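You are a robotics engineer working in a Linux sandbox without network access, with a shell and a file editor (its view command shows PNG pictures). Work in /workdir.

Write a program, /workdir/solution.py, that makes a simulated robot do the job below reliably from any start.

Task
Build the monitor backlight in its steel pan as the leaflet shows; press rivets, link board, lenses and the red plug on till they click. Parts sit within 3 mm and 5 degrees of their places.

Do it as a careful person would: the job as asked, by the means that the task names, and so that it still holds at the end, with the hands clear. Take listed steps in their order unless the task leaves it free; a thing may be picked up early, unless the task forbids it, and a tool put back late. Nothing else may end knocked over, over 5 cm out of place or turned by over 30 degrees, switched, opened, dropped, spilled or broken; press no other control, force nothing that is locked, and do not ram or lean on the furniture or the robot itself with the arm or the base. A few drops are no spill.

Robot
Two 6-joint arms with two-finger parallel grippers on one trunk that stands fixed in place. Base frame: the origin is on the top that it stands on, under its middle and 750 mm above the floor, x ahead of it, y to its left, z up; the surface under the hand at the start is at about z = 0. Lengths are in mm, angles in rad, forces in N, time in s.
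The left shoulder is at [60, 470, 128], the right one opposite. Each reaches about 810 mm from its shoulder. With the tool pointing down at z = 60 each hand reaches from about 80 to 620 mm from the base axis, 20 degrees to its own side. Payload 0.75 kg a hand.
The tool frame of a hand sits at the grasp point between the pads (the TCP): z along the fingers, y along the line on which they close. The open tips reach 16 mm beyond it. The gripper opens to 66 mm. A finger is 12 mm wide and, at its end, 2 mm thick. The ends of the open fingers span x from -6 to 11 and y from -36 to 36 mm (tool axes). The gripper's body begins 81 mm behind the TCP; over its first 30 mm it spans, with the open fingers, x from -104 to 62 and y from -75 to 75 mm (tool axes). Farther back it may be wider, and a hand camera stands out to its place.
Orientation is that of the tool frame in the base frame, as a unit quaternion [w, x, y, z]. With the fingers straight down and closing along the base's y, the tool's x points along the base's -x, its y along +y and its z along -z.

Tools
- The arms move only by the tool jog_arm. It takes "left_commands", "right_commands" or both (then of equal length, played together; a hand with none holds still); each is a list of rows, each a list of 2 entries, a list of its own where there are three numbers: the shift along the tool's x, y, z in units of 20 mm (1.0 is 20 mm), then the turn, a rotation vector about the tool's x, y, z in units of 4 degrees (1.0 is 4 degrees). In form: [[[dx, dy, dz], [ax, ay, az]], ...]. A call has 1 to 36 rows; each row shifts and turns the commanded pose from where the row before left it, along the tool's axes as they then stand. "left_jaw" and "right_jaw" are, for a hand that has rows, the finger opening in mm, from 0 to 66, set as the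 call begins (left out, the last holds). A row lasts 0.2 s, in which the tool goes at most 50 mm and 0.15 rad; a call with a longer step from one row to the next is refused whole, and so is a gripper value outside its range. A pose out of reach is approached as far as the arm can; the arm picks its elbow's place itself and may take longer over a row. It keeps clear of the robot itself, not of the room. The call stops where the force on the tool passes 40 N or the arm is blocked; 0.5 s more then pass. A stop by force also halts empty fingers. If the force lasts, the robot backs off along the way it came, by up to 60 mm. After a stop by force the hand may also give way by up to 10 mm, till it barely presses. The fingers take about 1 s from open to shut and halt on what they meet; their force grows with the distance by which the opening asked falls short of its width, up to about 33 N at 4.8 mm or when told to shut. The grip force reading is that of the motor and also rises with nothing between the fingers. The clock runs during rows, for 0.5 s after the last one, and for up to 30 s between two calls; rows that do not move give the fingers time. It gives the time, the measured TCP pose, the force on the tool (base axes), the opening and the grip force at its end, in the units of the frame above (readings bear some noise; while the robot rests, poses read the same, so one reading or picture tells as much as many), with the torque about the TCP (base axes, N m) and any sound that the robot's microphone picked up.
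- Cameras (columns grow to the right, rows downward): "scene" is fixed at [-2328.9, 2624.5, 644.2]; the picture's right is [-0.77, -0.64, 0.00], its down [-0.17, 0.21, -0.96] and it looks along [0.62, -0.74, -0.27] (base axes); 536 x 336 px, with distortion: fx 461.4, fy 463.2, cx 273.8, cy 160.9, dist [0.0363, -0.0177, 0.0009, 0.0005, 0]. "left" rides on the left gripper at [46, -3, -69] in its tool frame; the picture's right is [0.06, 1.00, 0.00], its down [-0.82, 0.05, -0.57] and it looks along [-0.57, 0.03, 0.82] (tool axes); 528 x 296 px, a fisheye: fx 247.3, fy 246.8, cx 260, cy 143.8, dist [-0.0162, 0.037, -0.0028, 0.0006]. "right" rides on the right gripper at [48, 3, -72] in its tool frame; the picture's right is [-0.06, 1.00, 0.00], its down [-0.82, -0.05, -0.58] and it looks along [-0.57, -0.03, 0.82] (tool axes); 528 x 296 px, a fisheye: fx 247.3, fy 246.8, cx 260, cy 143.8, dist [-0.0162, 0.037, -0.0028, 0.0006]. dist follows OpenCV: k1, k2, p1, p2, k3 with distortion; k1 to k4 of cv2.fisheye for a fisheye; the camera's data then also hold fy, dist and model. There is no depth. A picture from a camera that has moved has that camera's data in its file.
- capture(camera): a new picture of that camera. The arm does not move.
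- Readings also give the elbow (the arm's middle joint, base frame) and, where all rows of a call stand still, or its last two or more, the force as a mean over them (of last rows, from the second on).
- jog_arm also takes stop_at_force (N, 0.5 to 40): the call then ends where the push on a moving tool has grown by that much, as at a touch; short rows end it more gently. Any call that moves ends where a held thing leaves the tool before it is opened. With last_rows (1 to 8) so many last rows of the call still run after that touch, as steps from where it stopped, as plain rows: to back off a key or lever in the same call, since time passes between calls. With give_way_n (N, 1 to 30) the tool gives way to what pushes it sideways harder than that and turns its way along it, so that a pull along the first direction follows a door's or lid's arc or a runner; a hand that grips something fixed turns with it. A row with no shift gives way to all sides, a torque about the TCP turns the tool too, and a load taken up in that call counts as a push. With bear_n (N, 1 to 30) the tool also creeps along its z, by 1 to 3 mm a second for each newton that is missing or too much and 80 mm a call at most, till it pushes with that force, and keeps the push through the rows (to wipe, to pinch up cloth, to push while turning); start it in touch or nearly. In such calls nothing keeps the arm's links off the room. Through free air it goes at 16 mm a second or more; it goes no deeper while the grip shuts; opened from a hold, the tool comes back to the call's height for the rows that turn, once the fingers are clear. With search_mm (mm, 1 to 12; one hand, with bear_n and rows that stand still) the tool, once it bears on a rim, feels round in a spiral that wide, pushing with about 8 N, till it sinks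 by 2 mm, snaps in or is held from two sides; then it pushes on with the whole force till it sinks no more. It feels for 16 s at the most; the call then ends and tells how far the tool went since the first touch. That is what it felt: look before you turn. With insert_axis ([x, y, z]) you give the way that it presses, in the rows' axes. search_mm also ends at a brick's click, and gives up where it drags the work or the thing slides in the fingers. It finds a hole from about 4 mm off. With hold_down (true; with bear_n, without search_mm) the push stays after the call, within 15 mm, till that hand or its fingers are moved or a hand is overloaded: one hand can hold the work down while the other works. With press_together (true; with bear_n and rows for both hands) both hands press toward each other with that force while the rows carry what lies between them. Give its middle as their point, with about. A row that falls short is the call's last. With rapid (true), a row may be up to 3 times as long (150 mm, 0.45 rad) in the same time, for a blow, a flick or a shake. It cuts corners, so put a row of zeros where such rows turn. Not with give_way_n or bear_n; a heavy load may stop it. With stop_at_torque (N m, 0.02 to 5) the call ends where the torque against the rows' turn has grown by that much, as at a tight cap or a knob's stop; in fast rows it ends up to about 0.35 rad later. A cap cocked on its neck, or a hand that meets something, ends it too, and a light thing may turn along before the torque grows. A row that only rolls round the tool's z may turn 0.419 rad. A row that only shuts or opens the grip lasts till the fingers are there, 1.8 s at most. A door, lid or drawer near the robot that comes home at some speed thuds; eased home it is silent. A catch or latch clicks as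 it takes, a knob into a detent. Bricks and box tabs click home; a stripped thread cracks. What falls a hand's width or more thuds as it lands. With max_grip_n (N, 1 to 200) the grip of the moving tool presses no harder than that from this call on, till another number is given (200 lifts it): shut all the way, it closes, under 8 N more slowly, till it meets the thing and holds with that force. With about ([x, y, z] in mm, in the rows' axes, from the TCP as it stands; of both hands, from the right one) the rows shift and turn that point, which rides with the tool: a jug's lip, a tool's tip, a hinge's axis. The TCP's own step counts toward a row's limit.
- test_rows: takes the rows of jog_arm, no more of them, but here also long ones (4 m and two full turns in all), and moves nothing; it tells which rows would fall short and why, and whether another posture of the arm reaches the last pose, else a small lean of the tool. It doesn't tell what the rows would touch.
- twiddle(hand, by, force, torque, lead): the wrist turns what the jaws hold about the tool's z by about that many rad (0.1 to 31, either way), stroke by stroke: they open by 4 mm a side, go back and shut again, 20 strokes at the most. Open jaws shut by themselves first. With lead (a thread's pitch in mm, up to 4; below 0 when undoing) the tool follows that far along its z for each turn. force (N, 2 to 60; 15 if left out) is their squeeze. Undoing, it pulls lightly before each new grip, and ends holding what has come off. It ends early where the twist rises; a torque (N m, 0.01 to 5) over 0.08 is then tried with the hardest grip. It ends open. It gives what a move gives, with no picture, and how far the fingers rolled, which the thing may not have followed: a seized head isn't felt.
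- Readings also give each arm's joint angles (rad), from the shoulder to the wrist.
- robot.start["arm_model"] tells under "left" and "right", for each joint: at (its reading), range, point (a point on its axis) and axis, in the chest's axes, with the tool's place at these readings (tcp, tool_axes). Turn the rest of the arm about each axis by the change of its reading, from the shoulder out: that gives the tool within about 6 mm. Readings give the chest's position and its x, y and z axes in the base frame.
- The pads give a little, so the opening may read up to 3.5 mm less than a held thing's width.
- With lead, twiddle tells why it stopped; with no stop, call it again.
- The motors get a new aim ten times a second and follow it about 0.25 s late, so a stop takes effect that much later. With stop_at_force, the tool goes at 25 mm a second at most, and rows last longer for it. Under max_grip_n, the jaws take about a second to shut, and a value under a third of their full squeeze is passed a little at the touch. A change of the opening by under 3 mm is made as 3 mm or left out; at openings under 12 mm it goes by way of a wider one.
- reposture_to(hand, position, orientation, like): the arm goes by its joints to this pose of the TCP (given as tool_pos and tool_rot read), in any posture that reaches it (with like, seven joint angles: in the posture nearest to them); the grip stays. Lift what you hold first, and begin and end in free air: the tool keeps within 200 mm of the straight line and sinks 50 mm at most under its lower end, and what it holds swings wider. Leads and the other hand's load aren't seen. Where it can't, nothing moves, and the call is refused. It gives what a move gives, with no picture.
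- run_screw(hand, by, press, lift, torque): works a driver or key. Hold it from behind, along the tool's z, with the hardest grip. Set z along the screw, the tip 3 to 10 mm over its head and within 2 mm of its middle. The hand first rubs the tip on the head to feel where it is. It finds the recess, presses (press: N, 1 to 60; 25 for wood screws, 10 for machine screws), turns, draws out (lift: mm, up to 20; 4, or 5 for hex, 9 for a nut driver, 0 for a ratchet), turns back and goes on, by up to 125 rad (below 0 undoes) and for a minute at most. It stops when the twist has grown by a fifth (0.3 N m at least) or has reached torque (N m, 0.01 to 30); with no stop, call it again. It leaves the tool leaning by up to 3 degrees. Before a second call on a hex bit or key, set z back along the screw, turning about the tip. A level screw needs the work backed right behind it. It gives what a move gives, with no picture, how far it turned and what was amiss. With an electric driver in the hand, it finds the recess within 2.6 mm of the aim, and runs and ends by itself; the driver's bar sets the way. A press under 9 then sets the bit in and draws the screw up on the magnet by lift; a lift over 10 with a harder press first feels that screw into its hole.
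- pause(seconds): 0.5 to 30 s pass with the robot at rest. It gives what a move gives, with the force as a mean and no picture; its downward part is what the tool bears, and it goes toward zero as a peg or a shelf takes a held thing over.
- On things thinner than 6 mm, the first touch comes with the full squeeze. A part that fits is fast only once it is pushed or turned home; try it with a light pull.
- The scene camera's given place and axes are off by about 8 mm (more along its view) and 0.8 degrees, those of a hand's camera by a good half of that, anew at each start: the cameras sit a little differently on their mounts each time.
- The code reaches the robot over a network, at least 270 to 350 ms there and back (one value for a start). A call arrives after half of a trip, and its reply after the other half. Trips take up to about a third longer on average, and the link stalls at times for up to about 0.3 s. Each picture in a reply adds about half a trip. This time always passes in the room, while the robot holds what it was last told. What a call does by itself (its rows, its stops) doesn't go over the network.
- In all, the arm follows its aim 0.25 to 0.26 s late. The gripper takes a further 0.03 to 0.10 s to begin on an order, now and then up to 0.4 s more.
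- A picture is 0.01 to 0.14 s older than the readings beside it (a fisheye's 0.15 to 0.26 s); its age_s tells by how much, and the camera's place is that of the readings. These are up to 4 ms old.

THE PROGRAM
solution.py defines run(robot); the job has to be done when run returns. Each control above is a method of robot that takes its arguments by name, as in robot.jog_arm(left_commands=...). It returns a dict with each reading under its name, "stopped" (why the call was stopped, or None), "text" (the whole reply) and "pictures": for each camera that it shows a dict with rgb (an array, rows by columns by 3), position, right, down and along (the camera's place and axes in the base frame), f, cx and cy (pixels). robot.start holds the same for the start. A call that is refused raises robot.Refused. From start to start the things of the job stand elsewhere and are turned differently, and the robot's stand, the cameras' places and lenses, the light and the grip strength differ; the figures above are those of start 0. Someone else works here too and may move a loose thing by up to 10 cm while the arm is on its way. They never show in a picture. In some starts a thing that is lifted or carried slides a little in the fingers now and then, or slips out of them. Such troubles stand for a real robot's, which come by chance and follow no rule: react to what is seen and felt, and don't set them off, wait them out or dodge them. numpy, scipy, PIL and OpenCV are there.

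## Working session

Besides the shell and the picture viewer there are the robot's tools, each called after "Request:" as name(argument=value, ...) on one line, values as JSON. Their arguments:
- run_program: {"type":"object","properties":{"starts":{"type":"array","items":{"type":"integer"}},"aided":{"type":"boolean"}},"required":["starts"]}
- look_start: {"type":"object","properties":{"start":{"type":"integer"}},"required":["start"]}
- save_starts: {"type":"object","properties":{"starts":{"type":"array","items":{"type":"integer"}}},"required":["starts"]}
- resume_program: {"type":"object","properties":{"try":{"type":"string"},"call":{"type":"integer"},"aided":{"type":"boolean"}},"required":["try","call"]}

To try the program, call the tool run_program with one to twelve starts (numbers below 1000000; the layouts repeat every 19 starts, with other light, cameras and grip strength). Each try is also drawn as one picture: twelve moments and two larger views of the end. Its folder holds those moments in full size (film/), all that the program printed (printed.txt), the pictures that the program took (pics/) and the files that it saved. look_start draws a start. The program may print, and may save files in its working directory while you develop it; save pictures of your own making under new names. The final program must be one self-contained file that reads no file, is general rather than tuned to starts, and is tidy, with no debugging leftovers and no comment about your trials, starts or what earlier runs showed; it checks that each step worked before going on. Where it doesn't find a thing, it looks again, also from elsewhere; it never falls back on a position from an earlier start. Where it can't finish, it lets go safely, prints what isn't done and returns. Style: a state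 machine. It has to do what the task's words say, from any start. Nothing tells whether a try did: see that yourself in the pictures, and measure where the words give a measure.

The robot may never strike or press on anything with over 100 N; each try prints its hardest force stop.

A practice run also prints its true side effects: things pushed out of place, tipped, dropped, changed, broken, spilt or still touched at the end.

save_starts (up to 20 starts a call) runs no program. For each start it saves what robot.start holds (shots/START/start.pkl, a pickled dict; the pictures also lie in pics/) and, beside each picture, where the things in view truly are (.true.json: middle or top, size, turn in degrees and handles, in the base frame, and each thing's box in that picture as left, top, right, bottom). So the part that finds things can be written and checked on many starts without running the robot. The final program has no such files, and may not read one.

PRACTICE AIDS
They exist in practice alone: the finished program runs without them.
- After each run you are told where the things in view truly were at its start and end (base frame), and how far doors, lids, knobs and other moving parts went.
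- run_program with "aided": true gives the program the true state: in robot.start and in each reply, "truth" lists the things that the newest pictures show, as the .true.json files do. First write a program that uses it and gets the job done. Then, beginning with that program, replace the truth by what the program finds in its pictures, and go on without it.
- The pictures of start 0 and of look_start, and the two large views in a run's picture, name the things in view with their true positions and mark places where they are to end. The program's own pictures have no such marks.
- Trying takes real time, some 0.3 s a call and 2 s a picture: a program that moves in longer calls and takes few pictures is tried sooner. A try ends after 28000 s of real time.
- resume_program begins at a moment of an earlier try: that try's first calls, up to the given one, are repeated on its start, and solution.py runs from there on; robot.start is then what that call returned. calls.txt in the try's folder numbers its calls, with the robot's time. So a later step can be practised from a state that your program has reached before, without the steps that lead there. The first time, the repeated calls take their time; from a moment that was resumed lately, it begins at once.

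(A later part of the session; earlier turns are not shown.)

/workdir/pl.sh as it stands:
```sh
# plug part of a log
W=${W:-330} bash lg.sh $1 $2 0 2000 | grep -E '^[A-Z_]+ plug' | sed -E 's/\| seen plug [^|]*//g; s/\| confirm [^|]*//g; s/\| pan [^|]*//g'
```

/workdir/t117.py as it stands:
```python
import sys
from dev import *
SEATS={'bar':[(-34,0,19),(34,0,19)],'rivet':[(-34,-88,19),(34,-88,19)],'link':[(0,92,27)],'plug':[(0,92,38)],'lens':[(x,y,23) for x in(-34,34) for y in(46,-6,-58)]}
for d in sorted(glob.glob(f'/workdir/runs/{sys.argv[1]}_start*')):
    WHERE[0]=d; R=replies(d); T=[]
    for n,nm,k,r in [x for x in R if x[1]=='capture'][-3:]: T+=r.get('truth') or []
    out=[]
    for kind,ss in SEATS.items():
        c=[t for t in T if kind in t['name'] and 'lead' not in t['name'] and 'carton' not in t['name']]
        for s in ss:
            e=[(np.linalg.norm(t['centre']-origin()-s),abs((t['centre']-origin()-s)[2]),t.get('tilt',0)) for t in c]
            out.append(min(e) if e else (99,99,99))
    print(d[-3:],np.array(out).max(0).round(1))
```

Request:
run_program(starts=[228,247,239,258,231,242,245,240,230,246,233,237], aided=true)

```text
start 228: the program ran to its end; ended at 1334 s after 696 calls; force stops 0; side effects: none; picture: runs/038_start228/film.png
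truly, at the start (base frame, mm): white light bar middle [378.0, 180.0, 19.0], turned 0.0 degrees; white light bar middle [378.0, 245.0, 19.0], turned 0.0 degrees; round lens middle [474.0, 29.0, 12.0], turned 139.0 degrees; round lens middle [411.0, -237.0, 12.0], turned 120.0 degrees; round lens middle [395.0, -331.0, 9.0], turned 1.0 degrees; black push rivet middle [428.0, -146.0, 13.0], turned -64.0 degrees; round lens middle [518.0, -159.0, 12.0], turned 158.0 degrees; round lens middle [481.0, -331.0, 9.0], turned 111.0 degrees; black push rivet middle [358.0, -255.0, 17.0], turned -90.0 degrees; green link board middle [296.0, -285.0, 15.0], turned 90.0 degrees; red power plug middle [430.0, 135.0, 13.0], turned -62.0 degrees; steel backlight pan middle [378.0, -5.0, 17.0], turned -90.0 degrees; black kit board middle [378.0, -5.0, 8.0], turned -90.0 degrees; red power lead middle [438.0, 109.0, 29.0]; leaflet middle [646.0, -5.0, 133.0], turned -90.0 degrees; yellow cloth middle [404.0, 422.0, 22.0], its own corners [[294.0, 391.0, 1.0], [417.0, 385.0, 1.0], [448.0, 503.0, 1.0], [375.0, 368.0, 22.0]], 18% lying open
truly, at the end (base frame, mm): white light bar middle [345.0, -4.0, 19.0], turned -90.0 degrees; white light bar middle [412.0, -5.0, 19.0], turned -90.0 degrees; round lens middle [412.0, -63.0, 23.0], turned 90.0 degrees; round lens middle [345.0, 42.0, 23.0], turned 137.0 degrees; round lens middle [345.0, -10.0, 23.0], turned 145.0 degrees; black push rivet middle [344.0, -92.0, 19.0], turned -10.0 degrees; round lens middle [412.0, -11.0, 23.0], turned 166.0 degrees; round lens middle [344.0, -62.0, 23.0], turned -128.0 degrees; round lens middle [412.0, 41.0, 23.0], turned 71.0 degrees; black push rivet middle [412.0, -92.0, 19.0], turned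 -99.0 degrees; green link board middle [379.0, 88.0, 27.0], turned -90.0 degrees; red power plug middle [379.0, 88.0, 38.0], turned -91.0 degrees; yellow cloth middle [404.0, 422.0, 22.0], its own corners [[294.0, 391.0, 1.0], [417.0, 385.0, 1.0], [448.0, 503.0, 1.0], [375.0, 368.0, 22.0]], 18% lying open; red power lead middle [429.0, 73.0, 44.0]; coils carton middle [308.0, 434.0, -194.0], turned -91.0 degrees; black kit board middle [378.0, -5.0, 8.0], turned -90.0 degrees
S B:igafuci B:igafuci R:igafuc R:igLigafucPc K:igafuc L:igafucPc L:igafuc L:igafuc L:igafucPc L:igafuc L:igafucPc P:igLigafuaf-uaLigafucPcA. | 12/12 cpu 160 real 2635

start 247: the program ran to its end; ended at 1392 s after 709 calls; force stops 0; side effects: none; picture: runs/038_start247/film.png
truly, at the start (base frame, mm): white light bar middle [378.0, 180.0, 19.0], turned 0.0 degrees; white light bar middle [378.0, 245.0, 19.0], turned 0.0 degrees; round lens middle [474.0, 29.0, 12.0], turned 139.0 degrees; round lens middle [411.0, -237.0, 12.0], turned 120.0 degrees; round lens middle [395.0, -331.0, 9.0], turned 1.0 degrees; black push rivet middle [428.0, -146.0, 13.0], turned -64.0 degrees; round lens middle [518.0, -159.0, 12.0], turned 158.0 degrees; round lens middle [481.0, -331.0, 9.0], turned 111.0 degrees; round lens middle [544.0, -315.0, 9.0], turned 24.0 degrees; black push rivet middle [358.0, -255.0, 17.0], turned -90.0 degrees; green link board middle [296.0, -285.0, 15.0], turned 90.0 degrees; red power plug middle [430.0, 135.0, 13.0], turned -62.0 degrees; steel backlight pan middle [378.0, -5.0, 17.0], turned -90.0 degrees; red power lead middle [438.0, 108.0, 29.0]; black kit board middle [378.0, -5.0, 8.0], turned -90.0 degrees; leaflet middle [646.0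, -5.0, 133.0], turned -90.0 degrees
truly, at the end (base frame, mm): white light bar middle [344.0, -5.0, 19.0], turned -90.0 degrees; white light bar middle [412.0, -5.0, 19.0], turned -90.0 degrees; round lens middle [412.0, -63.0, 23.0], turned 159.0 degrees; round lens middle [412.0, 41.0, 23.0], turned -169.0 degrees; round lens middle [344.0, -63.0, 23.0], turned 9.0 degrees; black push rivet middle [344.0, -93.0, 19.0], turned -26.0 degrees; round lens middle [344.0, 41.0, 23.0], turned -162.0 degrees; round lens middle [412.0, -11.0, 23.0], turned -108.0 degrees; round lens middle [344.0, -11.0, 23.0], turned 45.0 degrees; black push rivet middle [412.0, -93.0, 19.0], turned -70.0 degrees; green link board middle [377.0, 87.0, 26.0], turned -91.0 degrees; red power plug middle [377.0, 87.0, 38.0], turned -91.0 degrees; yellow cloth middle [404.0, 422.0, 22.0], its own corners [[294.0, 391.0, 1.0], [418.0, 385.0, 1.0], [448.0, 502.0, 1.0], [375.0, 368.0, 22.0]], 18% lying open; red power lead middle [430.0, 72.0, 45.0]; coils carton middle [308.0, 434.0, -194.0], turned -91.0 degrees; black kit board middle [378.0, -5.0, 8.0], turned -90.0 degrees
S B:igafuci B:igafuci R:igafuc R:igLigafuc K:igafuc L:igafuc L:igafuc L:igafucPc L:iS L:igafucPc L:igafuc L:igafuc P:igLigafuafucigafucPcA. | 12/12 pop@266 cpu 166 real 2671

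start 239: the program ran to its end; ended at 1264 s after 667 calls; force stops 0; side effects: none; picture: runs/038_start239/film.png
truly, at the start (base frame, mm): white light bar middle [328.0, 180.0, 19.0], turned 0.0 degrees; white light bar middle [328.0, 245.0, 19.0], turned 0.0 degrees; round lens middle [454.0, -183.0, 12.0], turned 44.0 degrees; round lens middle [379.0, -308.0, 12.0], turned -54.0 degrees; round lens middle [454.0, -285.0, 12.0], turned -63.0 degrees; black push rivet middle [437.0, 43.0, 13.0], turned -59.0 degrees; round lens middle [391.0, -211.0, 12.0], turned -126.0 degrees; round lens middle [497.0, -326.0, 5.0], turned 125.0 degrees; round lens middle [343.0, -273.0, 12.0], turned 28.0 degrees; black push rivet middle [271.0, -261.0, 13.0], turned 14.0 degrees; green link board middle [231.0, -336.0, 12.0], turned 135.0 degrees; red power plug middle [383.0, 134.0, 13.0], turned 105.0 degrees; steel backlight pan middle [328.0, -5.0, 17.0], turned -90.0 degrees; black kit board middle [328.0, -5.0, 8.0], turned -90.0 degrees; red power lead middle [423.0, 87.0, 16.0]; leaflet middle [596.0, -5.0, 133.0], turned -90.0 degrees
truly, at the end (base frame, mm): white light bar middle [293.0, -5.0, 19.0], turned -90.0 degrees; white light bar middle [361.0, -5.0, 19.0], turned -90.0 degrees; round lens middle [361.0, 41.0, 23.0], turned 54.0 degrees; round lens middle [293.0, -11.0, 23.0], turned -18.0 degrees; round lens middle [361.0, -11.0, 23.0], turned -38.0 degrees; black push rivet middle [293.0, -93.0, 19.0], turned 160.0 degrees; round lens middle [293.0, 41.0, 23.0], turned -95.0 degrees; round lens middle [293.0, -63.0, 23.0], turned -161.0 degrees; round lens middle [361.0, -63.0, 23.0], turned 43.0 degrees; green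 link board middle [328.0, 87.0, 27.0], turned -90.0 degrees; red power plug middle [327.0, 87.0, 38.0], turned -89.0 degrees; yellow cloth middle [354.0, 422.0, 22.0], its own corners [[244.0, 391.0, 1.0], [367.0, 385.0, 1.0], [398.0, 503.0, 1.0], [325.0, 368.0, 22.0]], 18% lying open; red power lead middle [393.0, 90.0, 42.0]; coils carton middle [258.0, 434.0, -194.0], turned -91.0 degrees; black kit board middle [328.0, -5.0, 8.0], turned -90.0 degrees; steel backlight pan middle [327.0, -5.0, 17.0], turned -90.0 degrees
truly, parts that move: spares box lid flap turns from 90 (shut) to 0 (open) degrees: 0 at the start, 0 to 0 on the way, 0 at the end; spares box back wall turns from 90 (shut) to 0 (open) degrees: -0 at the start, -0 to -0 on the way, -0 at the end; spares box lid turns from 90 (shut) to 0 (open) degrees: -0 at the start, -0 to -0 on the way, -0 at the end
S B:igafuci B:igafuci R:igafuc R:igLigafuc K:igafuc L:igafuc L:igafuc L:igiS L:igafuc L:igafuc L:igafuc L:igafuc P:igLigLigaaaf----ucPcA. | 12/12 cpu 159 real 2383

start 258: the program ran to its end; ended at 1292 s after 676 calls; force stops 0; side effects: none; picture: runs/038_start258/film.png
truly, at the start (base frame, mm): white light bar middle [328.0, 180.0, 19.0], turned 0.0 degrees; white light bar middle [328.0, 245.0, 19.0], turned 0.0 degrees; round lens middle [454.0, -183.0, 12.0], turned 44.0 degrees; round lens middle [379.0, -308.0, 12.0], turned -54.0 degrees; round lens middle [454.0, -285.0, 12.0], turned -63.0 degrees; black push rivet middle [437.0, 43.0, 13.0], turned -59.0 degrees; round lens middle [391.0, -211.0, 12.0], turned -126.0 degrees; round lens middle [497.0, -327.0, 5.0], turned 125.0 degrees; round lens middle [343.0, -273.0, 12.0], turned 28.0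 degrees; black push rivet middle [271.0, -261.0, 13.0], turned 14.0 degrees; green link board middle [231.0, -336.0, 12.0], turned 135.0 degrees; red power plug middle [383.0, 134.0, 13.0], turned 105.0 degrees; steel backlight pan middle [328.0, -5.0, 17.0], turned -90.0 degrees; black kit board middle [328.0, -5.0, 8.0], turned -90.0 degrees; red power lead middle [423.0, 87.0, 16.0]; leaflet middle [596.0, -5.0, 133.0], turned -90.0 degrees
truly, at the end (base frame, mm): white light bar middle [362.0, -5.0, 19.0], turned -90.0 degrees; white light bar middle [294.0, -5.0, 19.0], turned -90.0 degrees; round lens middle [361.0, 41.0, 23.0], turned 50.0 degrees; round lens middle [294.0, -63.0, 23.0], turned -43.0 degrees; round lens middle [294.0, 41.0, 23.0], turned -36.0 degrees; black push rivet middle [293.0, -93.0, 19.0], turned -159.0 degrees; round lens middle [362.0, -11.0, 23.0], turned -178.0 degrees; round lens middle [294.0, -11.0, 23.0], turned 58.0 degrees; green link board middle [328.0, 87.0, 27.0], turned -90.0 degrees; red power plug middle [327.0, 87.0, 38.0], turned -90.0 degrees; yellow cloth middle [354.0, 422.0, 22.0], its own corners [[244.0, 391.0, 1.0], [368.0, 385.0, 1.0], [398.0, 502.0, 1.0], [325.0, 368.0, 22.0]], 18% lying open; red power lead middle [393.0, 89.0, 44.0]; black kit board middle [328.0, -5.0, 8.0], turned -90.0 degrees; steel backlight pan middle [327.0, -5.0, 17.0], turned -90.0 degrees; feet carton middle [638.0, -435.0, 25.0], turned -83.0 degrees; bezel clips carton middle [638.0, 345.0, 21.0], turned -96.0 degrees
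S B:igafuci B:igafuci R:igafucPc R:igLigafuc K:igafuc L:igafuc L:igafuc L:igafuc L:igafuc L:igafuc L:igafuc P:igLigLigigLigafucPcA. | 12/12 cpu 172 real 2319

start 231: the program ran to its end; ended at 1262 s after 679 calls; force stops 0; side effects: none; picture: runs/038_start231/film.png
truly, at the start (base frame, mm): white light bar middle [278.0, 180.0, 19.0], turned 0.0 degrees; white light bar middle [278.0, 245.0, 19.0], turned 0.0 degrees; round lens middle [266.0, -162.0, 12.0], turned -116.0 degrees; round lens middle [432.0, -334.0, 5.0], turned -144.0 degrees; round lens middle [410.0, -292.0, 12.0], turned -54.0 degrees; black push rivet middle [409.0, 79.0, 13.0], turned -54.0 degrees; round lens middle [305.0, -158.0, 12.0], turned 61.0 degrees; round lens middle [424.0, -236.0, 12.0], turned -62.0 degrees; round lens middle [308.0, -242.0, 12.0], turned -15.0 degrees; black push rivet middle [237.0, -383.0, 6.0], turned 86.0 degrees; green link board middle [190.0, -288.0, 15.0], turned 163.0 degrees; red power plug middle [272.0, 54.0, 16.0], turned 6.0 degrees; red power lead middle [329.0, 68.0, 37.0]; steel backlight pan middle [278.0, -5.0, 17.0], turned -90.0 degrees; black kit board middle [278.0, -5.0, 8.0], turned -90.0 degrees; leaflet middle [546.0, -5.0, 133.0], turned -90.0 degrees
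truly, at the end (base frame, mm): white light bar middle [311.0, -5.0, 19.0], turned -90.0 degrees; white light bar middle [244.0, -4.0, 19.0], turned -90.0 degrees; round lens middle [311.0, -63.0, 23.0], turned -110.0 degrees; round lens middle [243.0, -62.0, 23.0], turned 18.0 degrees; round lens middle [311.0, -11.0, 23.0], turned -10.0 degrees; round lens middle [244.0, 42.0, 23.0], turned 77.0 degrees; round lens middle [312.0, 41.0, 23.0], turned -41.0 degrees; round lens middle [244.0, -10.0, 23.0], turned 26.0 degrees; black push rivet middle [312.0, -92.0, 19.0], turned 10.0 degrees; green link board middle [278.0, 88.0, 27.0], turned -90.0 degrees; red power plug middle [278.0, 88.0, 38.0], turned -89.0 degrees; yellow cloth middle [304.0, 422.0, 22.0], its own corners [[194.0, 391.0, 1.0], [317.0, 385.0, 1.0], [348.0, 503.0, 1.0], [275.0, 368.0, 22.0]], 18% lying open; red power lead middle [341.0, 65.0, 45.0]; bezel clips carton middle [588.0, 345.0, 21.0], turned -96.0 degrees; hinges carton middle [578.0, 465.0, 26.0], turned -93.0 degrees; feet carton middle [588.0, -435.0, 25.0], turned -83.0 degrees
truly, parts that move: spares box lid turns from 90 (shut) to 0 (open) degrees: -0 at the start, -0 to -0 on the way, -0 at the end; spares box lid flap turns from 90 (shut) to 0 (open) degrees: 0 at the start, 0 to 0 on the way, 0 at the end
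S P:igLi B:igaf-uci B:igafuci R:igafuc R:igLigaf--u~ucPc K:igafuc L:igafuc L:igafuc L:igafuc L:igafucPc L:igafuc L:igafuc P:igLigafucPcA. | 12/12 cpu 145 real 2373

start 242: the program ran to its end; ended at 1322 s after 708 calls; force stops 0; side effects: none; picture: runs/038_start242/film.png
truly, at the start (base frame, mm): white light bar middle [328.0, 230.0, 19.0], turned 0.0 degrees; white light bar middle [328.0, 295.0, 19.0], turned 0.0 degrees; round lens middle [426.0, 49.0, 12.0], turned 166.0 degrees; round lens middle [516.0, -187.0, 5.0], turned 77.0 degrees; round lens middle [416.0, -192.0, 12.0], turned 83.0 degrees; black push rivet middle [361.0, -97.0, 13.0], turned -67.0 degrees; round lens middle [368.0, -143.0, 12.0], turned 87.0 degrees; round lens middle [435.0, -253.0, 12.0], turned -32.0 degrees; round lens middle [339.0, -265.0, 12.0], turned -126.0 degrees; black push rivet middle [280.0, -178.0, 13.0], turned 90.0 degrees; green link board middle [244.0, -285.0, 13.0], turned -32.0 degrees; red power plug middle [322.0, 103.0, 16.0], turned 12.0 degrees; red power lead middle [378.0, 120.0, 37.0]; steel backlight pan middle [328.0, 45.0, 17.0], turned -90.0 degrees; black kit board middle [328.0, 45.0, 8.0], turned -90.0 degrees; leaflet middle [596.0, 45.0, 133.0], turned -90.0 degrees
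truly, at the end (base frame, mm): white light bar middle [294.0, 44.0, 19.0], turned -90.0 degrees; white light bar middle [362.0, 45.0, 19.0], turned -90.0 degrees; round lens middle [362.0, 91.0, 23.0], turned 145.0 degrees; round lens middle [294.0, -14.0, 23.0], turned -43.0 degrees; round lens middle [362.0, -13.0, 23.0], turned 94.0 degrees; black push rivet middle [294.0, -43.0, 19.0], turned 153.0 degrees; round lens middle [294.0, 38.0, 23.0], turned 106.0 degrees; round lens middle [294.0, 90.0, 23.0], turned 23.0 degrees; round lens middle [362.0, 39.0, 23.0], turned -67.0 degrees; black push rivet middle [362.0, -43.0, 19.0], turned -46.0 degrees; green link board middle [328.0, 137.0, 27.0], turned 90.0 degrees; red power plug middle [328.0, 137.0, 38.0], turned -89.0 degrees; yellow cloth middle [354.0, 472.0, 22.0], its own corners [[244.0, 441.0, 1.0], [368.0, 435.0, 1.0], [398.0, 552.0, 1.0], [325.0, 418.0, 22.0]], 18% lying open; red power lead middle [391.0, 114.0, 45.0]; steel backlight pan middle [328.0, 45.0, 17.0], turned -90.0 degrees; black kit board middle [328.0, 45.0, 8.0], turned -90.0 degrees
S P:igLi B:igafuci B:igafuci R:igafucPc R:iS R:igLigafuc K:igafuc L:igafuc L:igafuc L:igafuc L:igafuc L:igafuc L:igLigafuc P:igLigaf-ucPcA. | 12/12 cpu 152 real 2371

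start 245: the program ran to its end; ended at 1211 s after 656 calls; force stops 0; side effects: none; picture: runs/038_start245/film.png
truly, at the start (base frame, mm): white light bar middle [378.0, 230.0, 19.0], turned 0.0 degrees; white light bar middle [378.0, 295.0, 19.0], turned 0.0 degrees; round lens middle [520.0, -82.0, 12.0], turned 180.0 degrees; round lens middle [412.0, -280.0, 9.0], turned -177.0 degrees; round lens middle [499.0, -273.0, 12.0], turned 50.0 degrees; round lens middle [484.0, -88.0, 12.0], turned 61.0 degrees; round lens middle [532.0, -237.0, 12.0], turned -106.0 degrees; round lens middle [388.0, -225.0, 12.0], turned 36.0 degrees; black push rivet middle [338.0, -257.0, 13.0], turned -25.0 degrees; green link board middle [288.0, -180.0, 15.0], turned 0.0 degrees; red power plug middle [376.0, 98.0, 16.0], turned -74.0 degrees; steel backlight pan middle [378.0, 45.0, 17.0], turned -90.0 degrees; red power lead middle [414.0, 81.0, 18.0]; black kit board middle [378.0, 45.0, 8.0], turned -90.0 degrees; leaflet middle [650.0, 67.0, 133.0], turned -91.0 degrees
truly, at the end (base frame, mm): white light bar middle [412.0, 45.0, 19.0], turned -90.0 degrees; white light bar middle [344.0, 45.0, 19.0], turned -90.0 degrees; round lens middle [412.0, -13.0, 23.0], turned 168.0 degrees; round lens middle [344.0, -13.0, 23.0], turned -22.0 degrees; round lens middle [344.0, 39.0, 23.0], turned 58.0 degrees; round lens middle [411.0, 91.0, 23.0], turned 114.0 degrees; round lens middle [344.0, 91.0, 23.0], turned 12.0 degrees; round lens middle [412.0, 39.0, 23.0], turned 90.0 degrees; black push rivet middle [412.0, -43.0, 19.0], turned 156.0 degrees; green link board middle [377.0, 137.0, 27.0], turned 90.0 degrees; red power plug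 middle [377.0, 137.0, 38.0], turned -90.0 degrees; yellow cloth middle [404.0, 472.0, 22.0], its own corners [[294.0, 441.0, 1.0], [417.0, 435.0, 1.0], [448.0, 553.0, 1.0], [375.0, 418.0, 22.0]], 18% lying open; red power lead middle [439.0, 120.0, 48.0]; steel backlight pan middle [377.0, 45.0, 17.0], turned -90.0 degrees; black kit board middle [378.0, 45.0, 8.0], turned -90.0 degrees; bezel clips carton middle [688.0, 395.0, 21.0], turned -96.0 degrees
S P:igLi B:igafuci B:igafuci R:igafuc R:igafucPc K:igigafuc L:igafuc L:igafuc L:igafuc L:igafuc L:igafuc L:igafuc P:igafucPcA. | 12/12 cpu 139 real 2217

start 240: the program ran to its end; ended at 1248 s after 676 calls; force stops 0; side effects: none; picture: runs/038_start240/film.png
truly, at the start (base frame, mm): white light bar middle [328.0, 230.0, 19.0], turned 0.0 degrees; white light bar middle [328.0, 295.0, 19.0], turned 0.0 degrees; round lens middle [341.0, -138.0, 12.0], turned 15.0 degrees; round lens middle [396.0, -217.0, 12.0], turned -44.0 degrees; round lens middle [471.0, -188.0, 12.0], turned -128.0 degrees; black push rivet middle [438.0, -137.0, 13.0], turned -39.0 degrees; round lens middle [294.0, -125.0, 12.0], turned 23.0 degrees; round lens middle [341.0, -189.0, 12.0], turned 167.0 degrees; round lens middle [354.0, -242.0, 12.0], turned -57.0 degrees; black push rivet middle [271.0, -156.0, 13.0], turned 42.0 degrees; green link board middle [309.0, -318.0, 8.0], turned -140.0 degrees; red power plug middle [467.0, 31.0, 13.0], turned 81.0 degrees; steel backlight pan middle [328.0, 45.0, 17.0], turned -90.0 degrees; red power lead middle [416.0, 60.0, 17.0]; black kit board middle [328.0, 45.0, 8.0], turned -90.0 degrees; leaflet middle [596.0, 45.0, 133.0], turned -90.0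 degrees
truly, at the end (base frame, mm): white light bar middle [362.0, 45.0, 19.0], turned -90.0 degrees; white light bar middle [293.0, 45.0, 19.0], turned -90.0 degrees; round lens middle [362.0, 39.0, 23.0], turned 30.0 degrees; round lens middle [293.0, -13.0, 23.0], turned -117.0 degrees; black push rivet middle [294.0, -43.0, 19.0], turned 128.0 degrees; round lens middle [293.0, 39.0, 23.0], turned 21.0 degrees; round lens middle [361.0, 91.0, 23.0], turned -90.0 degrees; round lens middle [293.0, 91.0, 23.0], turned -9.0 degrees; green link board middle [328.0, 137.0, 27.0], turned -90.0 degrees; red power plug middle [327.0, 137.0, 38.0], turned -89.0 degrees; yellow cloth middle [354.0, 472.0, 22.0], its own corners [[244.0, 441.0, 1.0], [368.0, 435.0, 1.0], [398.0, 552.0, 1.0], [325.0, 418.0, 22.0]], 18% lying open; red power lead middle [380.0, 106.0, 41.0]; steel backlight pan middle [328.0, 45.0, 17.0], turned -90.0 degrees; black kit board middle [328.0, 45.0, 8.0], turned -90.0 degrees; coils carton middle [258.0, 484.0, -194.0], turned -91.0 degrees; sockets carton middle [378.0, 484.0, -196.0], turned -95.0 degrees
S B:igafuci B:igafuci R:igaf-uc R:igaf-uc K:igLigafuc L:igafucPc L:igafuc L:igafuc L:igafuc L:igafuc L:igafuc P:igLigafucPcA. | 12/12 cpu 129 real 2262

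start 230: the program ran to its end; ended at 1311 s after 669 calls; force stops 0; side effects: none; picture: runs/038_start230/film.png
truly, at the start (base frame, mm): white light bar middle [328.0, 230.0, 19.0], turned 0.0 degrees; white light bar middle [328.0, 295.0, 19.0], turned 0.0 degrees; round lens middle [283.0, -107.0, 12.0], turned -58.0 degrees; round lens middle [337.0, -213.0, 12.0], turned 119.0 degrees; round lens middle [371.0, -222.0, 12.0], turned -83.0 degrees; black push rivet middle [330.0, -118.0, 13.0], turned 18.0 degrees; round lens middle [470.0, -165.0, 12.0], turned -115.0 degrees; round lens middle [429.0, -230.0, 12.0], turned 85.0 degrees; round lens middle [478.0, -235.0, 12.0], turned -53.0 degrees; black push rivet middle [281.0, -330.0, 6.0], turned -146.0 degrees; green link board middle [246.0, -247.0, 15.0], turned -73.0 degrees; red power plug middle [421.0, 182.0, 13.0], turned 131.0 degrees; steel backlight pan middle [328.0, 45.0, 17.0], turned -90.0 degrees; black kit board middle [328.0, 45.0, 8.0], turned -90.0 degrees; red power lead middle [425.0, 123.0, 16.0]; leaflet middle [596.0, 45.0, 133.0], turned -90.0 degrees
truly, at the end (base frame, mm): white light bar middle [293.0, 45.0, 19.0], turned -90.0 degrees; white light bar middle [362.0, 45.0, 19.0], turned -90.0 degrees; round lens middle [362.0, 91.0, 23.0], turned -52.0 degrees; round lens middle [293.0, 91.0, 23.0], turned 159.0 degrees; round lens middle [293.0, -13.0, 23.0], turned -100.0 degrees; round lens middle [293.0, 39.0, 23.0], turned 103.0 degrees; round lens middle [362.0, 39.0, 23.0], turned -44.0 degrees; black push rivet middle [293.0, -43.0, 19.0], turned 129.0 degrees; green link board middle [327.0, 137.0, 27.0], turned 90.0 degrees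; red power plug middle [327.0, 137.0, 38.0], turned -90.0 degrees; yellow cloth middle [354.0, 472.0, 22.0], its own corners [[244.0, 441.0, 1.0], [367.0, 435.0, 1.0], [398.0, 553.0, 1.0], [325.0, 418.0, 22.0]], 18% lying open; red power lead middle [395.0, 132.0, 44.0]; steel backlight pan middle [327.0, 45.0, 17.0], turned -90.0 degrees; black kit board middle [328.0, 45.0, 8.0], turned -90.0 degrees; coils carton middle [258.0, 484.0, -194.0], turned -91.0 degrees; caddy middle [348.0, -422.0, -201.0], turned -90.0 degrees
truly, parts that move: spares box lid turns from 90 (shut) to 0 (open) degrees: -0 at the start, -0 to -0 on the way, -0 at the end; spares box lid flap turns from 90 (shut) to 0 (open) degrees: 0 at the start, 0 to 0 on the way, 0 at the end
S B:igaf-uci B:igafuci R:igafu~uc R:igLigafuc K:igafuc L:igafuc L:igaRiigLigafuc L:igafuc L:igafuc L:iS L:igafuc L:igafuc P:igLigafucPcA. | 12/12 cpu 143 real 2421

start 246: the program ran to its end; ended at 1102 s after 577 calls; force stops 0; side effects: none; picture: runs/038_start246/film.png
truly, at the start (base frame, mm): white light bar middle [328.0, 230.0, 19.0], turned 0.0 degrees; white light bar middle [328.0, 295.0, 19.0], turned 0.0 degrees; round lens middle [462.0, 90.0, 12.0], turned -1.0 degrees; round lens middle [434.0, -281.0, 9.0], turned 150.0 degrees; round lens middle [479.0, -267.0, 12.0], turned -57.0 degrees; black push rivet middle [455.0, 15.0, 13.0], turned -61.0 degrees; round lens middle [323.0, 185.0, 12.0], turned 135.0 degrees; round lens middle [434.0, -208.0, 12.0], turned -138.0 degrees; round lens middle [481.0, -230.0, 12.0], turned 33.0 degrees; black push rivet middle [291.0, -183.0, 13.0], turned -33.0 degrees; green link board middle [289.0, -266.0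, 15.0], turned -1.0 degrees; red power plug middle [440.0, 122.0, 13.0], turned -49.0 degrees; steel backlight pan middle [328.0, 45.0, 17.0], turned -90.0 degrees; black kit board middle [328.0, 45.0, 8.0], turned -90.0 degrees; red power lead middle [431.0, 150.0, 14.0]; leaflet middle [596.0, 45.0, 133.0], turned -90.0 degrees
truly, at the end (base frame, mm): white light bar middle [293.0, 44.0, 19.0], turned -90.0 degrees; white light bar middle [362.0, 44.0, 19.0], turned -90.0 degrees; round lens middle [362.0, 90.0, 23.0], turned -10.0 degrees; round lens middle [362.0, 38.0, 23.0], turned -18.0 degrees; black push rivet middle [294.0, -44.0, 19.0], turned -3.0 degrees; round lens middle [293.0, -14.0, 23.0], turned 158.0 degrees; round lens middle [293.0, 38.0, 23.0], turned -87.0 degrees; round lens middle [293.0, 90.0, 23.0], turned 44.0 degrees; green link board middle [328.0, 136.0, 27.0], turned -90.0 degrees; red power plug middle [328.0, 136.0, 38.0], turned -89.0 degrees; yellow cloth middle [354.0, 472.0, 22.0], its own corners [[244.0, 441.0, 1.0], [367.0, 435.0, 1.0], [398.0, 553.0, 1.0], [325.0, 418.0, 22.0]], 18% lying open; red power lead middle [378.0, 138.0, 44.0]; steel backlight pan middle [328.0, 44.0, 17.0], turned -90.0 degrees; black kit board middle [328.0, 45.0, 8.0], turned -90.0 degrees; coils carton middle [258.0, 484.0, -194.0], turned -91.0 degrees; feet carton middle [638.0, -385.0, 25.0], turned -83.0 degrees
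truly, parts that move: spares box lid flap turns from 90 (shut) to 0 (open) degrees: 0 at the start, 0 to 0 on the way, 0 at the end; spares box lid turns from 90 (shut) to 0 (open) degrees: -0 at the start, -0 to -0 on the way, -0 at the end
S B:igafuci B:igafuci R:igafuc R:igLigafuc K:igafuc L:igafuc L:igafuc L:igafucPc L:igafuc L:igafucPc L:igafuc P:igLigafucPcA. | 12/12 cpu 128 real 2107

start 233: the program ran to its end; ended at 1023 s after 530 calls; force stops 0; side effects: none; picture: runs/038_start233/film.png
truly, at the start (base frame, mm): white light bar middle [278.0, 180.0, 19.0], turned 0.0 degrees; white light bar middle [278.0, 245.0, 19.0], turned 0.0 degrees; round lens middle [410.0, -182.0, 12.0], turned 70.0 degrees; round lens middle [444.0, -236.0, 9.0], turned -84.0 degrees; round lens middle [319.0, -315.0, 12.0], turned 89.0 degrees; black push rivet middle [290.0, -162.0, 13.0], turned -2.0 degrees; round lens middle [387.0, -74.0, 12.0], turned 69.0 degrees; round lens middle [395.0, -330.0, 9.0], turned -69.0 degrees; round lens middle [428.0, -288.0, 12.0], turned -167.0 degrees; black push rivet middle [226.0, -217.0, 13.0], turned -43.0 degrees; green link board middle [195.0, -352.0, 8.0], turned 92.0 degrees; red power plug middle [409.0, 109.0, 13.0], turned -1.0 degrees; steel backlight pan middle [278.0, -5.0, 17.0], turned -90.0 degrees; red power lead middle [364.0, 110.0, 13.0]; black kit board middle [278.0, -5.0, 8.0], turned -90.0 degrees; leaflet middle [546.0, -5.0, 133.0], turned -90.0 degrees
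truly, at the end (base frame, mm): white light bar middle [311.0, -5.0, 19.0], turned -90.0 degrees; white light bar middle [243.0, -5.0, 19.0], turned -90.0 degrees; round lens middle [311.0, 41.0, 23.0], turned 83.0 degrees; round lens middle [243.0, -63.0, 23.0], turned -153.0 degrees; round lens middle [243.0, -11.0, 23.0], turned 126.0 degrees; black push rivet middle [311.0, -92.0, 19.0], turned -170.0 degrees; round lens middle [243.0, 41.0, 23.0], turned 55.0 degrees; round lens middle [311.0, -63.0, 23.0], turned 70.0 degrees; round lens middle [311.0, -11.0, 23.0], turned -145.0 degrees; black push rivet middle [243.0, -92.0, 19.0], turned 172.0 degrees; green link board middle [277.0, 88.0, 27.0], turned -90.0 degrees; red power plug middle [277.0, 88.0, 38.0], turned -89.0 degrees; yellow cloth middle [304.0, 422.0, 22.0], its own corners [[194.0, 391.0, 1.0], [317.0, 385.0, 1.0], [348.0, 503.0, 1.0], [275.0, 368.0, 22.0]], 18% lying open; red power lead middle [323.0, 94.0, 34.0]; bezel clips carton middle [588.0, 345.0, 21.0], turned -96.0 degrees; hinges carton middle [578.0, 465.0, 26.0], turned -93.0 degrees
S B:igafuci B:igafuci R:igafuc R:igafuc K:igafuc L:igafuc L:igafuc L:igafuc L:igafuc L:igaf-ucPc L:igafuc P:igafucPcA. | 12/12 cpu 112 real 1952

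start 237: the program ran to its end; ended at 1083 s after 592 calls; force stops 0; side effects: none; picture: runs/038_start237/film.png
truly, at the start (base frame, mm): white light bar middle [378.0, 230.0, 19.0], turned 0.0 degrees; white light bar middle [378.0, 295.0, 19.0], turned 0.0 degrees; round lens middle [443.0, -232.0, 12.0], turned 148.0 degrees; round lens middle [443.0, -273.0, 12.0], turned -163.0 degrees; round lens middle [403.0, -180.0, 12.0], turned -113.0 degrees; round lens middle [516.0, -181.0, 12.0], turned -147.0 degrees; black push rivet middle [301.0, -158.0, 13.0], turned -72.0 degrees; green link board middle [320.0, -307.0, 12.0], turned 25.0 degrees; red power plug middle [485.0, 75.0, 13.0], turned -75.0 degrees; steel backlight pan middle [378.0, 45.0, 17.0], turned -90.0 degrees; black kit board middle [378.0, 45.0, 8.0], turned -90.0 degrees; red power lead middle [495.0, 119.0, 14.0]; leaflet middle [646.0, 45.0, 133.0], turned -90.0 degrees; feet carton middle [688.0, -385.0, 25.0], turned -83.0 degrees; yellow cloth middle [404.0, 472.0, 22.0], its own corners [[294.0, 441.0, 1.0], [418.0, 435.0, 1.0], [448.0, 552.0, 1.0], [375.0, 418.0, 22.0]], 18% lying open
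truly, at the end (base frame, mm): white light bar middle [412.0, 44.0, 19.0], turned -90.0 degrees; white light bar middle [344.0, 44.0, 19.0], turned -90.0 degrees; round lens middle [344.0, -14.0, 23.0], turned -151.0 degrees; round lens middle [344.0, 38.0, 23.0], turned 156.0 degrees; black push rivet middle [344.0, -44.0, 19.0], turned 138.0 degrees; round lens middle [412.0, 90.0, 23.0], turned 69.0 degrees; round lens middle [344.0, 90.0, 23.0], turned -128.0 degrees; round lens middle [412.0, 38.0, 23.0], turned -90.0 degrees; green link board middle [378.0, 136.0, 27.0], turned -90.0 degrees; red power plug middle [377.0, 136.0, 38.0], turned -89.0 degrees; yellow cloth middle [404.0, 472.0, 22.0], its own corners [[294.0, 441.0, 1.0], [418.0, 435.0, 1.0], [448.0, 552.0, 1.0], [375.0, 418.0, 22.0]], 18% lying open; red power lead middle [435.0, 136.0, 47.0]; steel backlight pan middle [378.0, 44.0, 17.0], turned -90.0 degrees; black kit board middle [378.0, 45.0, 8.0], turned -90.0 degrees; coils carton middle [308.0, 484.0, -194.0], turned -91.0 degrees; sockets carton middle [428.0, 484.0, -196.0], turned -95.0 degrees
S B:igaf-uci B:igafuci R:igafuc R:igLigafuc K:igafuc L:igafucPc L:igafuc L:igafuc L:igafuc L:igafuc L:igafuc P:igaf----ucPcA. | 12/12 cpu 120 real 2119
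```

```bash
cd /workdir && cp final.py /tmp/final_038.py && cp bak/final_036.py solution.py && python3 t117.py 038 | cut -c1-200; for s in 228 247 239 258; do echo == $s; W=260 bash pl.sh 038 $s | cut -c1-260; done
```

```text
228 [1.4 0.  0. ]
230 [1. 0. 0.]
231 [1.4 0.  0. ]
233 [1.4 0.  0. ]
237 [1.4 0.  0. ]
239 [1. 0. 0.]
240 [1. 0. 0.]
242 [1. 0. 0.]
245 [1. 0. 0.]
246 [1.4 0.  0. ]
247 [1.4 1.  0. ]
258 [1. 0. 0.]
== 228
INSPECT plug n=521 | cord 1 47.53 2.58 | belief [52.6 139.6 13.5] tilt 90 truth [-0.6 0.4 -0.5] 90
GRASP plug n=531 | plan left False 14.45 [-50, -50] 26.8 [65.14 149.14 12.9] | at [0.66 0.2 0.05] | grip 16.7 17.8
LAY plug n=541 | laid [0.21 -1.07 0.43]
INSPECT plug n=555 | cord 0 47.29 3.25 | belief [62.3 143.6 13.4] tilt 88 truth [-0.3 0.4 -0.4] 90
GRASP plug n=564 | plan right True 6.37 [-38, 50] 26.8 [-0.34 91.36 34.9] | at [-0.39 0.43 -0.67] | grip 16.7 17.8
ALIGN plug n=576 | held 0.93 [-3.82 0.05 1.65 -0.3 9.51 -0.25] | bearer 0.88 147 [-0.05 -0.05 -0.] off [-0.05 -0.05 -0.] | belief [-0.4 92.6 48.4] tilt 10 truth [-0.6 0.4 0.6] 10
FIT plug n=582 | tap [0. 0.] [0.16 -0.32 9.16] [-0.97 0.28 6.13]
PUSH plug n=590 | push 16 [0.46 -1.17 4.24] | push 23 [0.6 -2.53 1.36] | push 30 [0.73 -3.79 0.19] | held 0.84 [1.44 -0.02 -3.62 -0.1 3.47 0.61] | in? True [0.35 -4.31 3.8 2.23 0.66 0.77]
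ALIGN plug n=595 | held 0.97 [-0.6 -0.56 1.8 0.14 4.3 -0.49] | bearer 0.88 129 [-0.22 -0.09 -0.01] off [-0.22 -0.09 -0.01] | belief [-0.2 92.5 52.9] tilt 4 truth [0.2 1.5 0.1] 14
FIT plug n=601 | tap [0. 0.] [-0.67 0.13 8.32] [-0.84 0.9 5.54] | tap [0.2 -1.] [0.67 -1.29 8.36] [0.74 -0.63 5.42]
PUSH plug n=612 | push 16 [0.84 -0.83 5.21] | push 23 [0.82 -3.08 3.44] | push 30 [0.79 -5.03 1.56] | held 0.93 [0.56 0.08 -4.77 0.03 50.18 0.08] | in? True [0.3 -3.04 3.21 47.73 0.98 1.17]
ALIGN plug n=617 | belief [-0.1 86. 40.1] tilt 48 truth [0.1 -0. -0.1] 48
LAY plug n=617 | laid [-0.19 0.07 0.78]
INSPECT plug n=632 | cord 1 47.46 1.9 | belief [54.8 137. 15.3] tilt 46 truth [0.2 -0. -0.3] 48
GRASP plug n=642 | plan left True 2.66 [-36, 10] 30.8 [-0.49 91.31 34.9] | at [0.6 0.71 -0.62] | grip 17.0 17.8
ALIGN plug n=653 | held 0.83 [-1.68 -0.52 1.71 1.02 -2.86 -2.09] | bearer 0.94 273 [-0.08 -0.12 -0.03] off [-0.09 -0.12 -0.03] | belief [-0.5 90.3 47.9] tilt 3 truth [-0.5 0.7 0.1] 4
FIT plug n=658 | tap [0. 0.] [0.09 -0.14 9.97] [-0.03 -0.27 5.19]
PUSH plug n=662 | push 16 [-0.12 -0.27 4.68] | [call 664] {'heard': 'snap'} | push 23 [-0.25 -0.21 -0.77] True
CHECK plug n=667 | belief [-0.3 92.1 38.] tilt 0 truth [1.3 0.9 0.] 0
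PRESS plug n=667 | poke [-0.34 0.04 3.23] | poke 23 [-1.25 0.85 0.56] True
CHECK plug n=680 | belief [-0.3 92.1 38.] tilt 0 truth [1.3 0.9 0.] 0
AUDIT plug n=680 | audit rivet 2.56 | audit rivet 2.45 | audit lens 1.26 | audit lens 1.3 
FINISH plug n=694 |The backlight is built.
== 247
INSPECT plug n=547 | cord 1 47.1 3.01 | belief [52.6 139.5 13.4] tilt 89 truth [-0.6 0.5 -0.4] 90
GRASP plug n=557 | plan left False 14.55 [-51, -50] 26.8 [65.14 149.14 12.9] | at [0.63 0.59 -0.36] | grip 16.8 17.8
LAY plug n=567 | laid [-0.03 -0.58 0.37]
INSPECT plug n=579 | cord 1 47.58 0.86 | belief [62.2 143.5 13.5] tilt 89 truth [-0.2 0.5 -0.5] 90
GRASP plug n=588 | plan right True 6.64 [-39, 50] 30.8 [0.16 92.19 34.91] | at [-1.07 -0.16 -0.3] | grip 16.8 17.8
ALIGN plug n=600 | held 0.94 [-1.1 0.11 3.92 0.32 6.01 -0.43] | bearer 0.87 159 [-0.03 0.01 0.] off [-0.03 0.01 0.] | belief [1.9 96. 49.1] tilt 6 truth [0.1 -0. 0.9] 4
FIT plug n=606 | tap [0. 0.] [-0.39 -0.01 8.45] [-1.7 0.74 5.59]
PUSH plug n=612 | push 16 [-0.55 -1.46 3.73] | push 23 [-0.15 -5.55 -1.17] | held 0.99 [2.5 -0.03 -3.7 -0.2 5.84 0.39] | in? True [-0.3 -4.96 3.94 3.72 0.33 -0.25]
ALIGN plug n=616 | held 0.98 [-1.45 0.13 3.35 -0.01 10.15 0.09] | bearer 0.8 180 [-0.09 -0.04 -0.03] off [-0.09 -0.03 -0.03] | belief [-0.3 92.8 49.7] tilt 10 truth [-0.7 0.2 1.3] 15
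FIT plug n=621 | tap [0. 0.] [-0.44 -0.66 8.15] [0.03 -0.23 6.27]
PUSH plug n=630 | push 16 [-0.12 -2.09 1.07] | push 23 [0.26 -3.56 0.11] | push 30 [0.29 -4.17 -0.83] | held 0.85 [0.87 -0.39 -2.09 -0.24 1.66 0.45] | in? True [-0.31 -4.38 1.1 0.2 -0.31 -0.21] True
CHECK plug n=638 | belief [-0.2 92.2 37.9] tilt 0 truth [0.2 -1.2 4.1] 11
INSPECT plug n=639 | cord 0 44.89 2.36 | belief [-0.2 90.5 42.3] tilt 5 truth [0.2 0.5 -0.3] 11
GRASP plug n=649 | plan left True 0.54 [1, 0] 24.8 [-0.16 92.18 34.86] | at [0.58 -0.09 0.19] | grip 10.8 11.8
ALIGN plug n=666 | held 0.83 [0.51 0.17 -0.07 0.11 4.6 -0.12] | bearer 0.92 176 [-0.48 0. -0.02] off [-0.48 0. -0.02] | belief [-0.3 92.2 50.1] tilt 5 truth [0.3 -0.2 -0.1] 1
FIT plug n=671 | tap [0. 0.] [-0.23 0.6 7.77] [0.03 -0.08 6.06]
PUSH plug n=676 | push 16 [-1.07 -0.15 4.79] | [call 678] {'heard': 'snap'} | push 23 [-1.34 -0.06 0.12] True
CHECK plug n=681 | belief [-0.6 92.2 37.9] tilt 0 truth [-0.4 -0.2 0.1] 1
PRESS plug n=681 | poke [-1.67 0.27 1.02] | poke 23 [-1.42 0.29 0.42] True
CHECK plug n=693 | belief [-0.6 92.2 37.9] tilt 0 truth [-0.4 -0.2 0.1] 0
AUDIT plug n=693 | audit rivet 2.17 | audit rivet 2.21 | audit lens 1.17 | audit lens 1.27 | conf
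FINISH plug n=707 |The backlight is built.
== 239
INSPECT plug n=496 | cord 0 49.06 1.35 | belief [54.7 138.8 13.6] tilt 89 truth [0.3 0.2 -0.6] 90
GRASP plug n=506 | plan left False 13.75 [-1, 0] 30.8 [141.78 136.93 12.9] | at [-1.07 -1. 0.36] | grip 17.0 17.8
LAY plug n=518 | laid [-0.16 -0.05 0.85]
INSPECT plug n=529 | cord 1 48.31 2.33 | belief [134.6 140.1 14.2] tilt 61 truth [-0.6 -0.1 -0.2] 62
GRASP plug n=537 | plan left False 15.73 [-29, 0] 30.8 [141.78 136.93 12.9] | at [-0.19 -0.18 0.17] | grip 17.0 17.8
LAY plug n=552 | laid [0.29 -0.08 0.64]
INSPECT plug n=567 | cord 1 48.35 2.9 | belief [139.5 137.3 14.2] tilt 55 truth [-0.5 0.7 -0.2] 58
GRASP plug n=575 | plan left True 5.08 [25, -30] 23.8 [-0.24 91.83 35.08] | at [-0.93 -0.51 -3.76] | at [-2.08 -2.9 1.83] | at [-0.85 -0.83 -0.68] | grip 17.0 17.8
ALIGN plug n=593 | held 0.85 [7.73 0.32 4.31 0.2 -84.61 0.59] | bearer 0.78 416 [-0.01 0.24 -0.01] off [-0.01 0.24 -0.01] | belief [0.6 96. 49.1] tilt 85 truth [0.4 -4. -3.1] 2
ALIGN plug n=598 | held 0.95 [-2.32 -0.14 9.35 -0.41 85.14 0.04] | bearer 0.9 184 [-0. 0.03 -0.01] off [-0. 0.03 -0.01] | belief [0.6 86.8 57.] tilt 85 truth [-0.6 0.2 0.] 87
ALIGN plug n=603 | held 0.9 [0.06 -0.03 0.21 0.01 -1.44 0.31] | bearer 0.82 428 [-0.03 0.18 -0.02] off [-0.03 0.18 -0.02] | belief [0.5 93.6 49.9] tilt 2 truth [0.5 -0.6 0.1] 2
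FIT plug n=608 | tap [0. 0.] [-0.17 -0.26 9.48] [-0.81 0.11 5.76] | tap [0.2 1.4] [0.8 1.9 9.16] [0.47 1.08 5.59] | tap [0.2 -1.6] [0.58 -1.41 10.08] [-0.11 -1.79 6.38] | tap [-0.6 2.] [-0.33 2.18 8.88] [-2.37 2.69 6.65] | tap [0.8 0.] [0.44 0.04 9.29] [0.49 -
PUSH plug n=634 | push 16 [0.43 -0.07 5.29] | [call 636] {'heard': 'snap'} | push 23 [-0.51 -0.16 -0.59] True
CHECK plug n=639 | belief [-0.4 92. 37.9] tilt 0 truth [-0.6 -0. 0.1] 0
PRESS plug n=639 | poke [-0.37 -0.68 1.57] | poke 23 [-0.16 -0.27 0.57] True
CHECK plug n=651 | belief [-0.4 92. 37.9] tilt 0 truth [-0.6 -0. 0.1] 0
AUDIT plug n=651 | audit rivet 2.59 | audit rivet 2.36 | audit lens 1.3 | audit lens 0.99 
FINISH plug n=665 |The backlight is built.
== 258
INSPECT plug n=463 | cord 1 49.24 2.45 | belief [54.7 138.8 13.6] tilt 89 truth [0.3 0.2 -0.6] 90
GRASP plug n=473 | plan left False 13.54 [-1, 0] 30.8 [141.78 136.93 12.9] | at [-0.46 0.34 -0.09] | grip 16.8 17.8
LAY plug n=484 | laid [-0.08 0.32 0.89]
INSPECT plug n=495 | cord 0 47.81 3.84 | belief [138.2 139.5 14.] tilt 60 truth [-0.2 -0.5 -0.] 61
GRASP plug n=503 | plan left False 15.89 [-10, 20] 30.8 [89. 150.03 12.9] | at [-0.16 -0.07 0.89] | grip 16.8 17.8
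LAY plug n=514 | laid [-0.32 0.24 1.22]
INSPECT plug n=529 | cord 1 48.05 1.55 | belief [87.2 151.7 14.4] tilt 57 truth [-0.2 0.3 -0.4] 60
GRASP plug n=537 | plan left True 5.42 [27, -30] 26.8 [-0.29 91.89 34.92] | at [0.14 0.07 -6.95] | at [1.99 -2.32 1.58] | at [1.87 -1.75 1.15] | grip 0.0 17.8
INSPECT plug n=573 | cord 1 48.39 0.95 | belief [86.5 156.7 14.3] tilt 61 truth [-0.5 0.3 -0.3] 62
GRASP plug n=581 | plan left False 16.28 [-29, 0] 30.8 [115. 137.03 12.9] | at [-0.05 -0.26 -0.16] | grip 16.8 17.8
LAY plug n=598 | laid [-0.12 0.2 1.45]
INSPECT plug n=609 | cord 1 47.4 0.96 | belief [111.6 137.1 14.] tilt 56 truth [-0.6 -0.1 0.] 58
GRASP plug n=617 | plan left True 6.92 [26, -30] 23.8 [-0.29 91.89 34.92] | at [-0.57 -0.35 -0.4] | grip 16.8 17.8
ALIGN plug n=627 | held 0.92 [1.66 0.2 1.78 0. 2.82 0.26] | bearer 0.83 418 [-0.03 0.21 -0.01] off [-0.03 0.21 -0.01] | belief [-1.6 92.3 45.] tilt 2 truth [-0.4 -0.3 0.] 0
FIT plug n=632 | tap [0. 0.] [0.48 0.66 9.31] [0.08 0.14 5.5]
PUSH plug n=640 | push 16 [-0.25 0.1 3.45] | [call 642] {'heard': 'snap'} | push 23 [-0.42 -0.09 -0.01] True
CHECK plug n=645 | belief [-0.3 92.4 37.9] tilt 0 truth [-0.7 -0.4 0.1] 0
PRESS plug n=645 | poke [0.21 -0.92 2.28] | poke 23 [0.5 -0.49 0.57] True
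CHECK plug n=660 | belief [-0.3 92.4 37.9] tilt 0 truth [-0.7 -0.4 0.1] 0
AUDIT plug n=660 | audit rivet 2.36 | audit rivet 2.31 | audit lens 1.21 | audit lens 1.05 
FINISH plug n=674 |The backlight is built.
```

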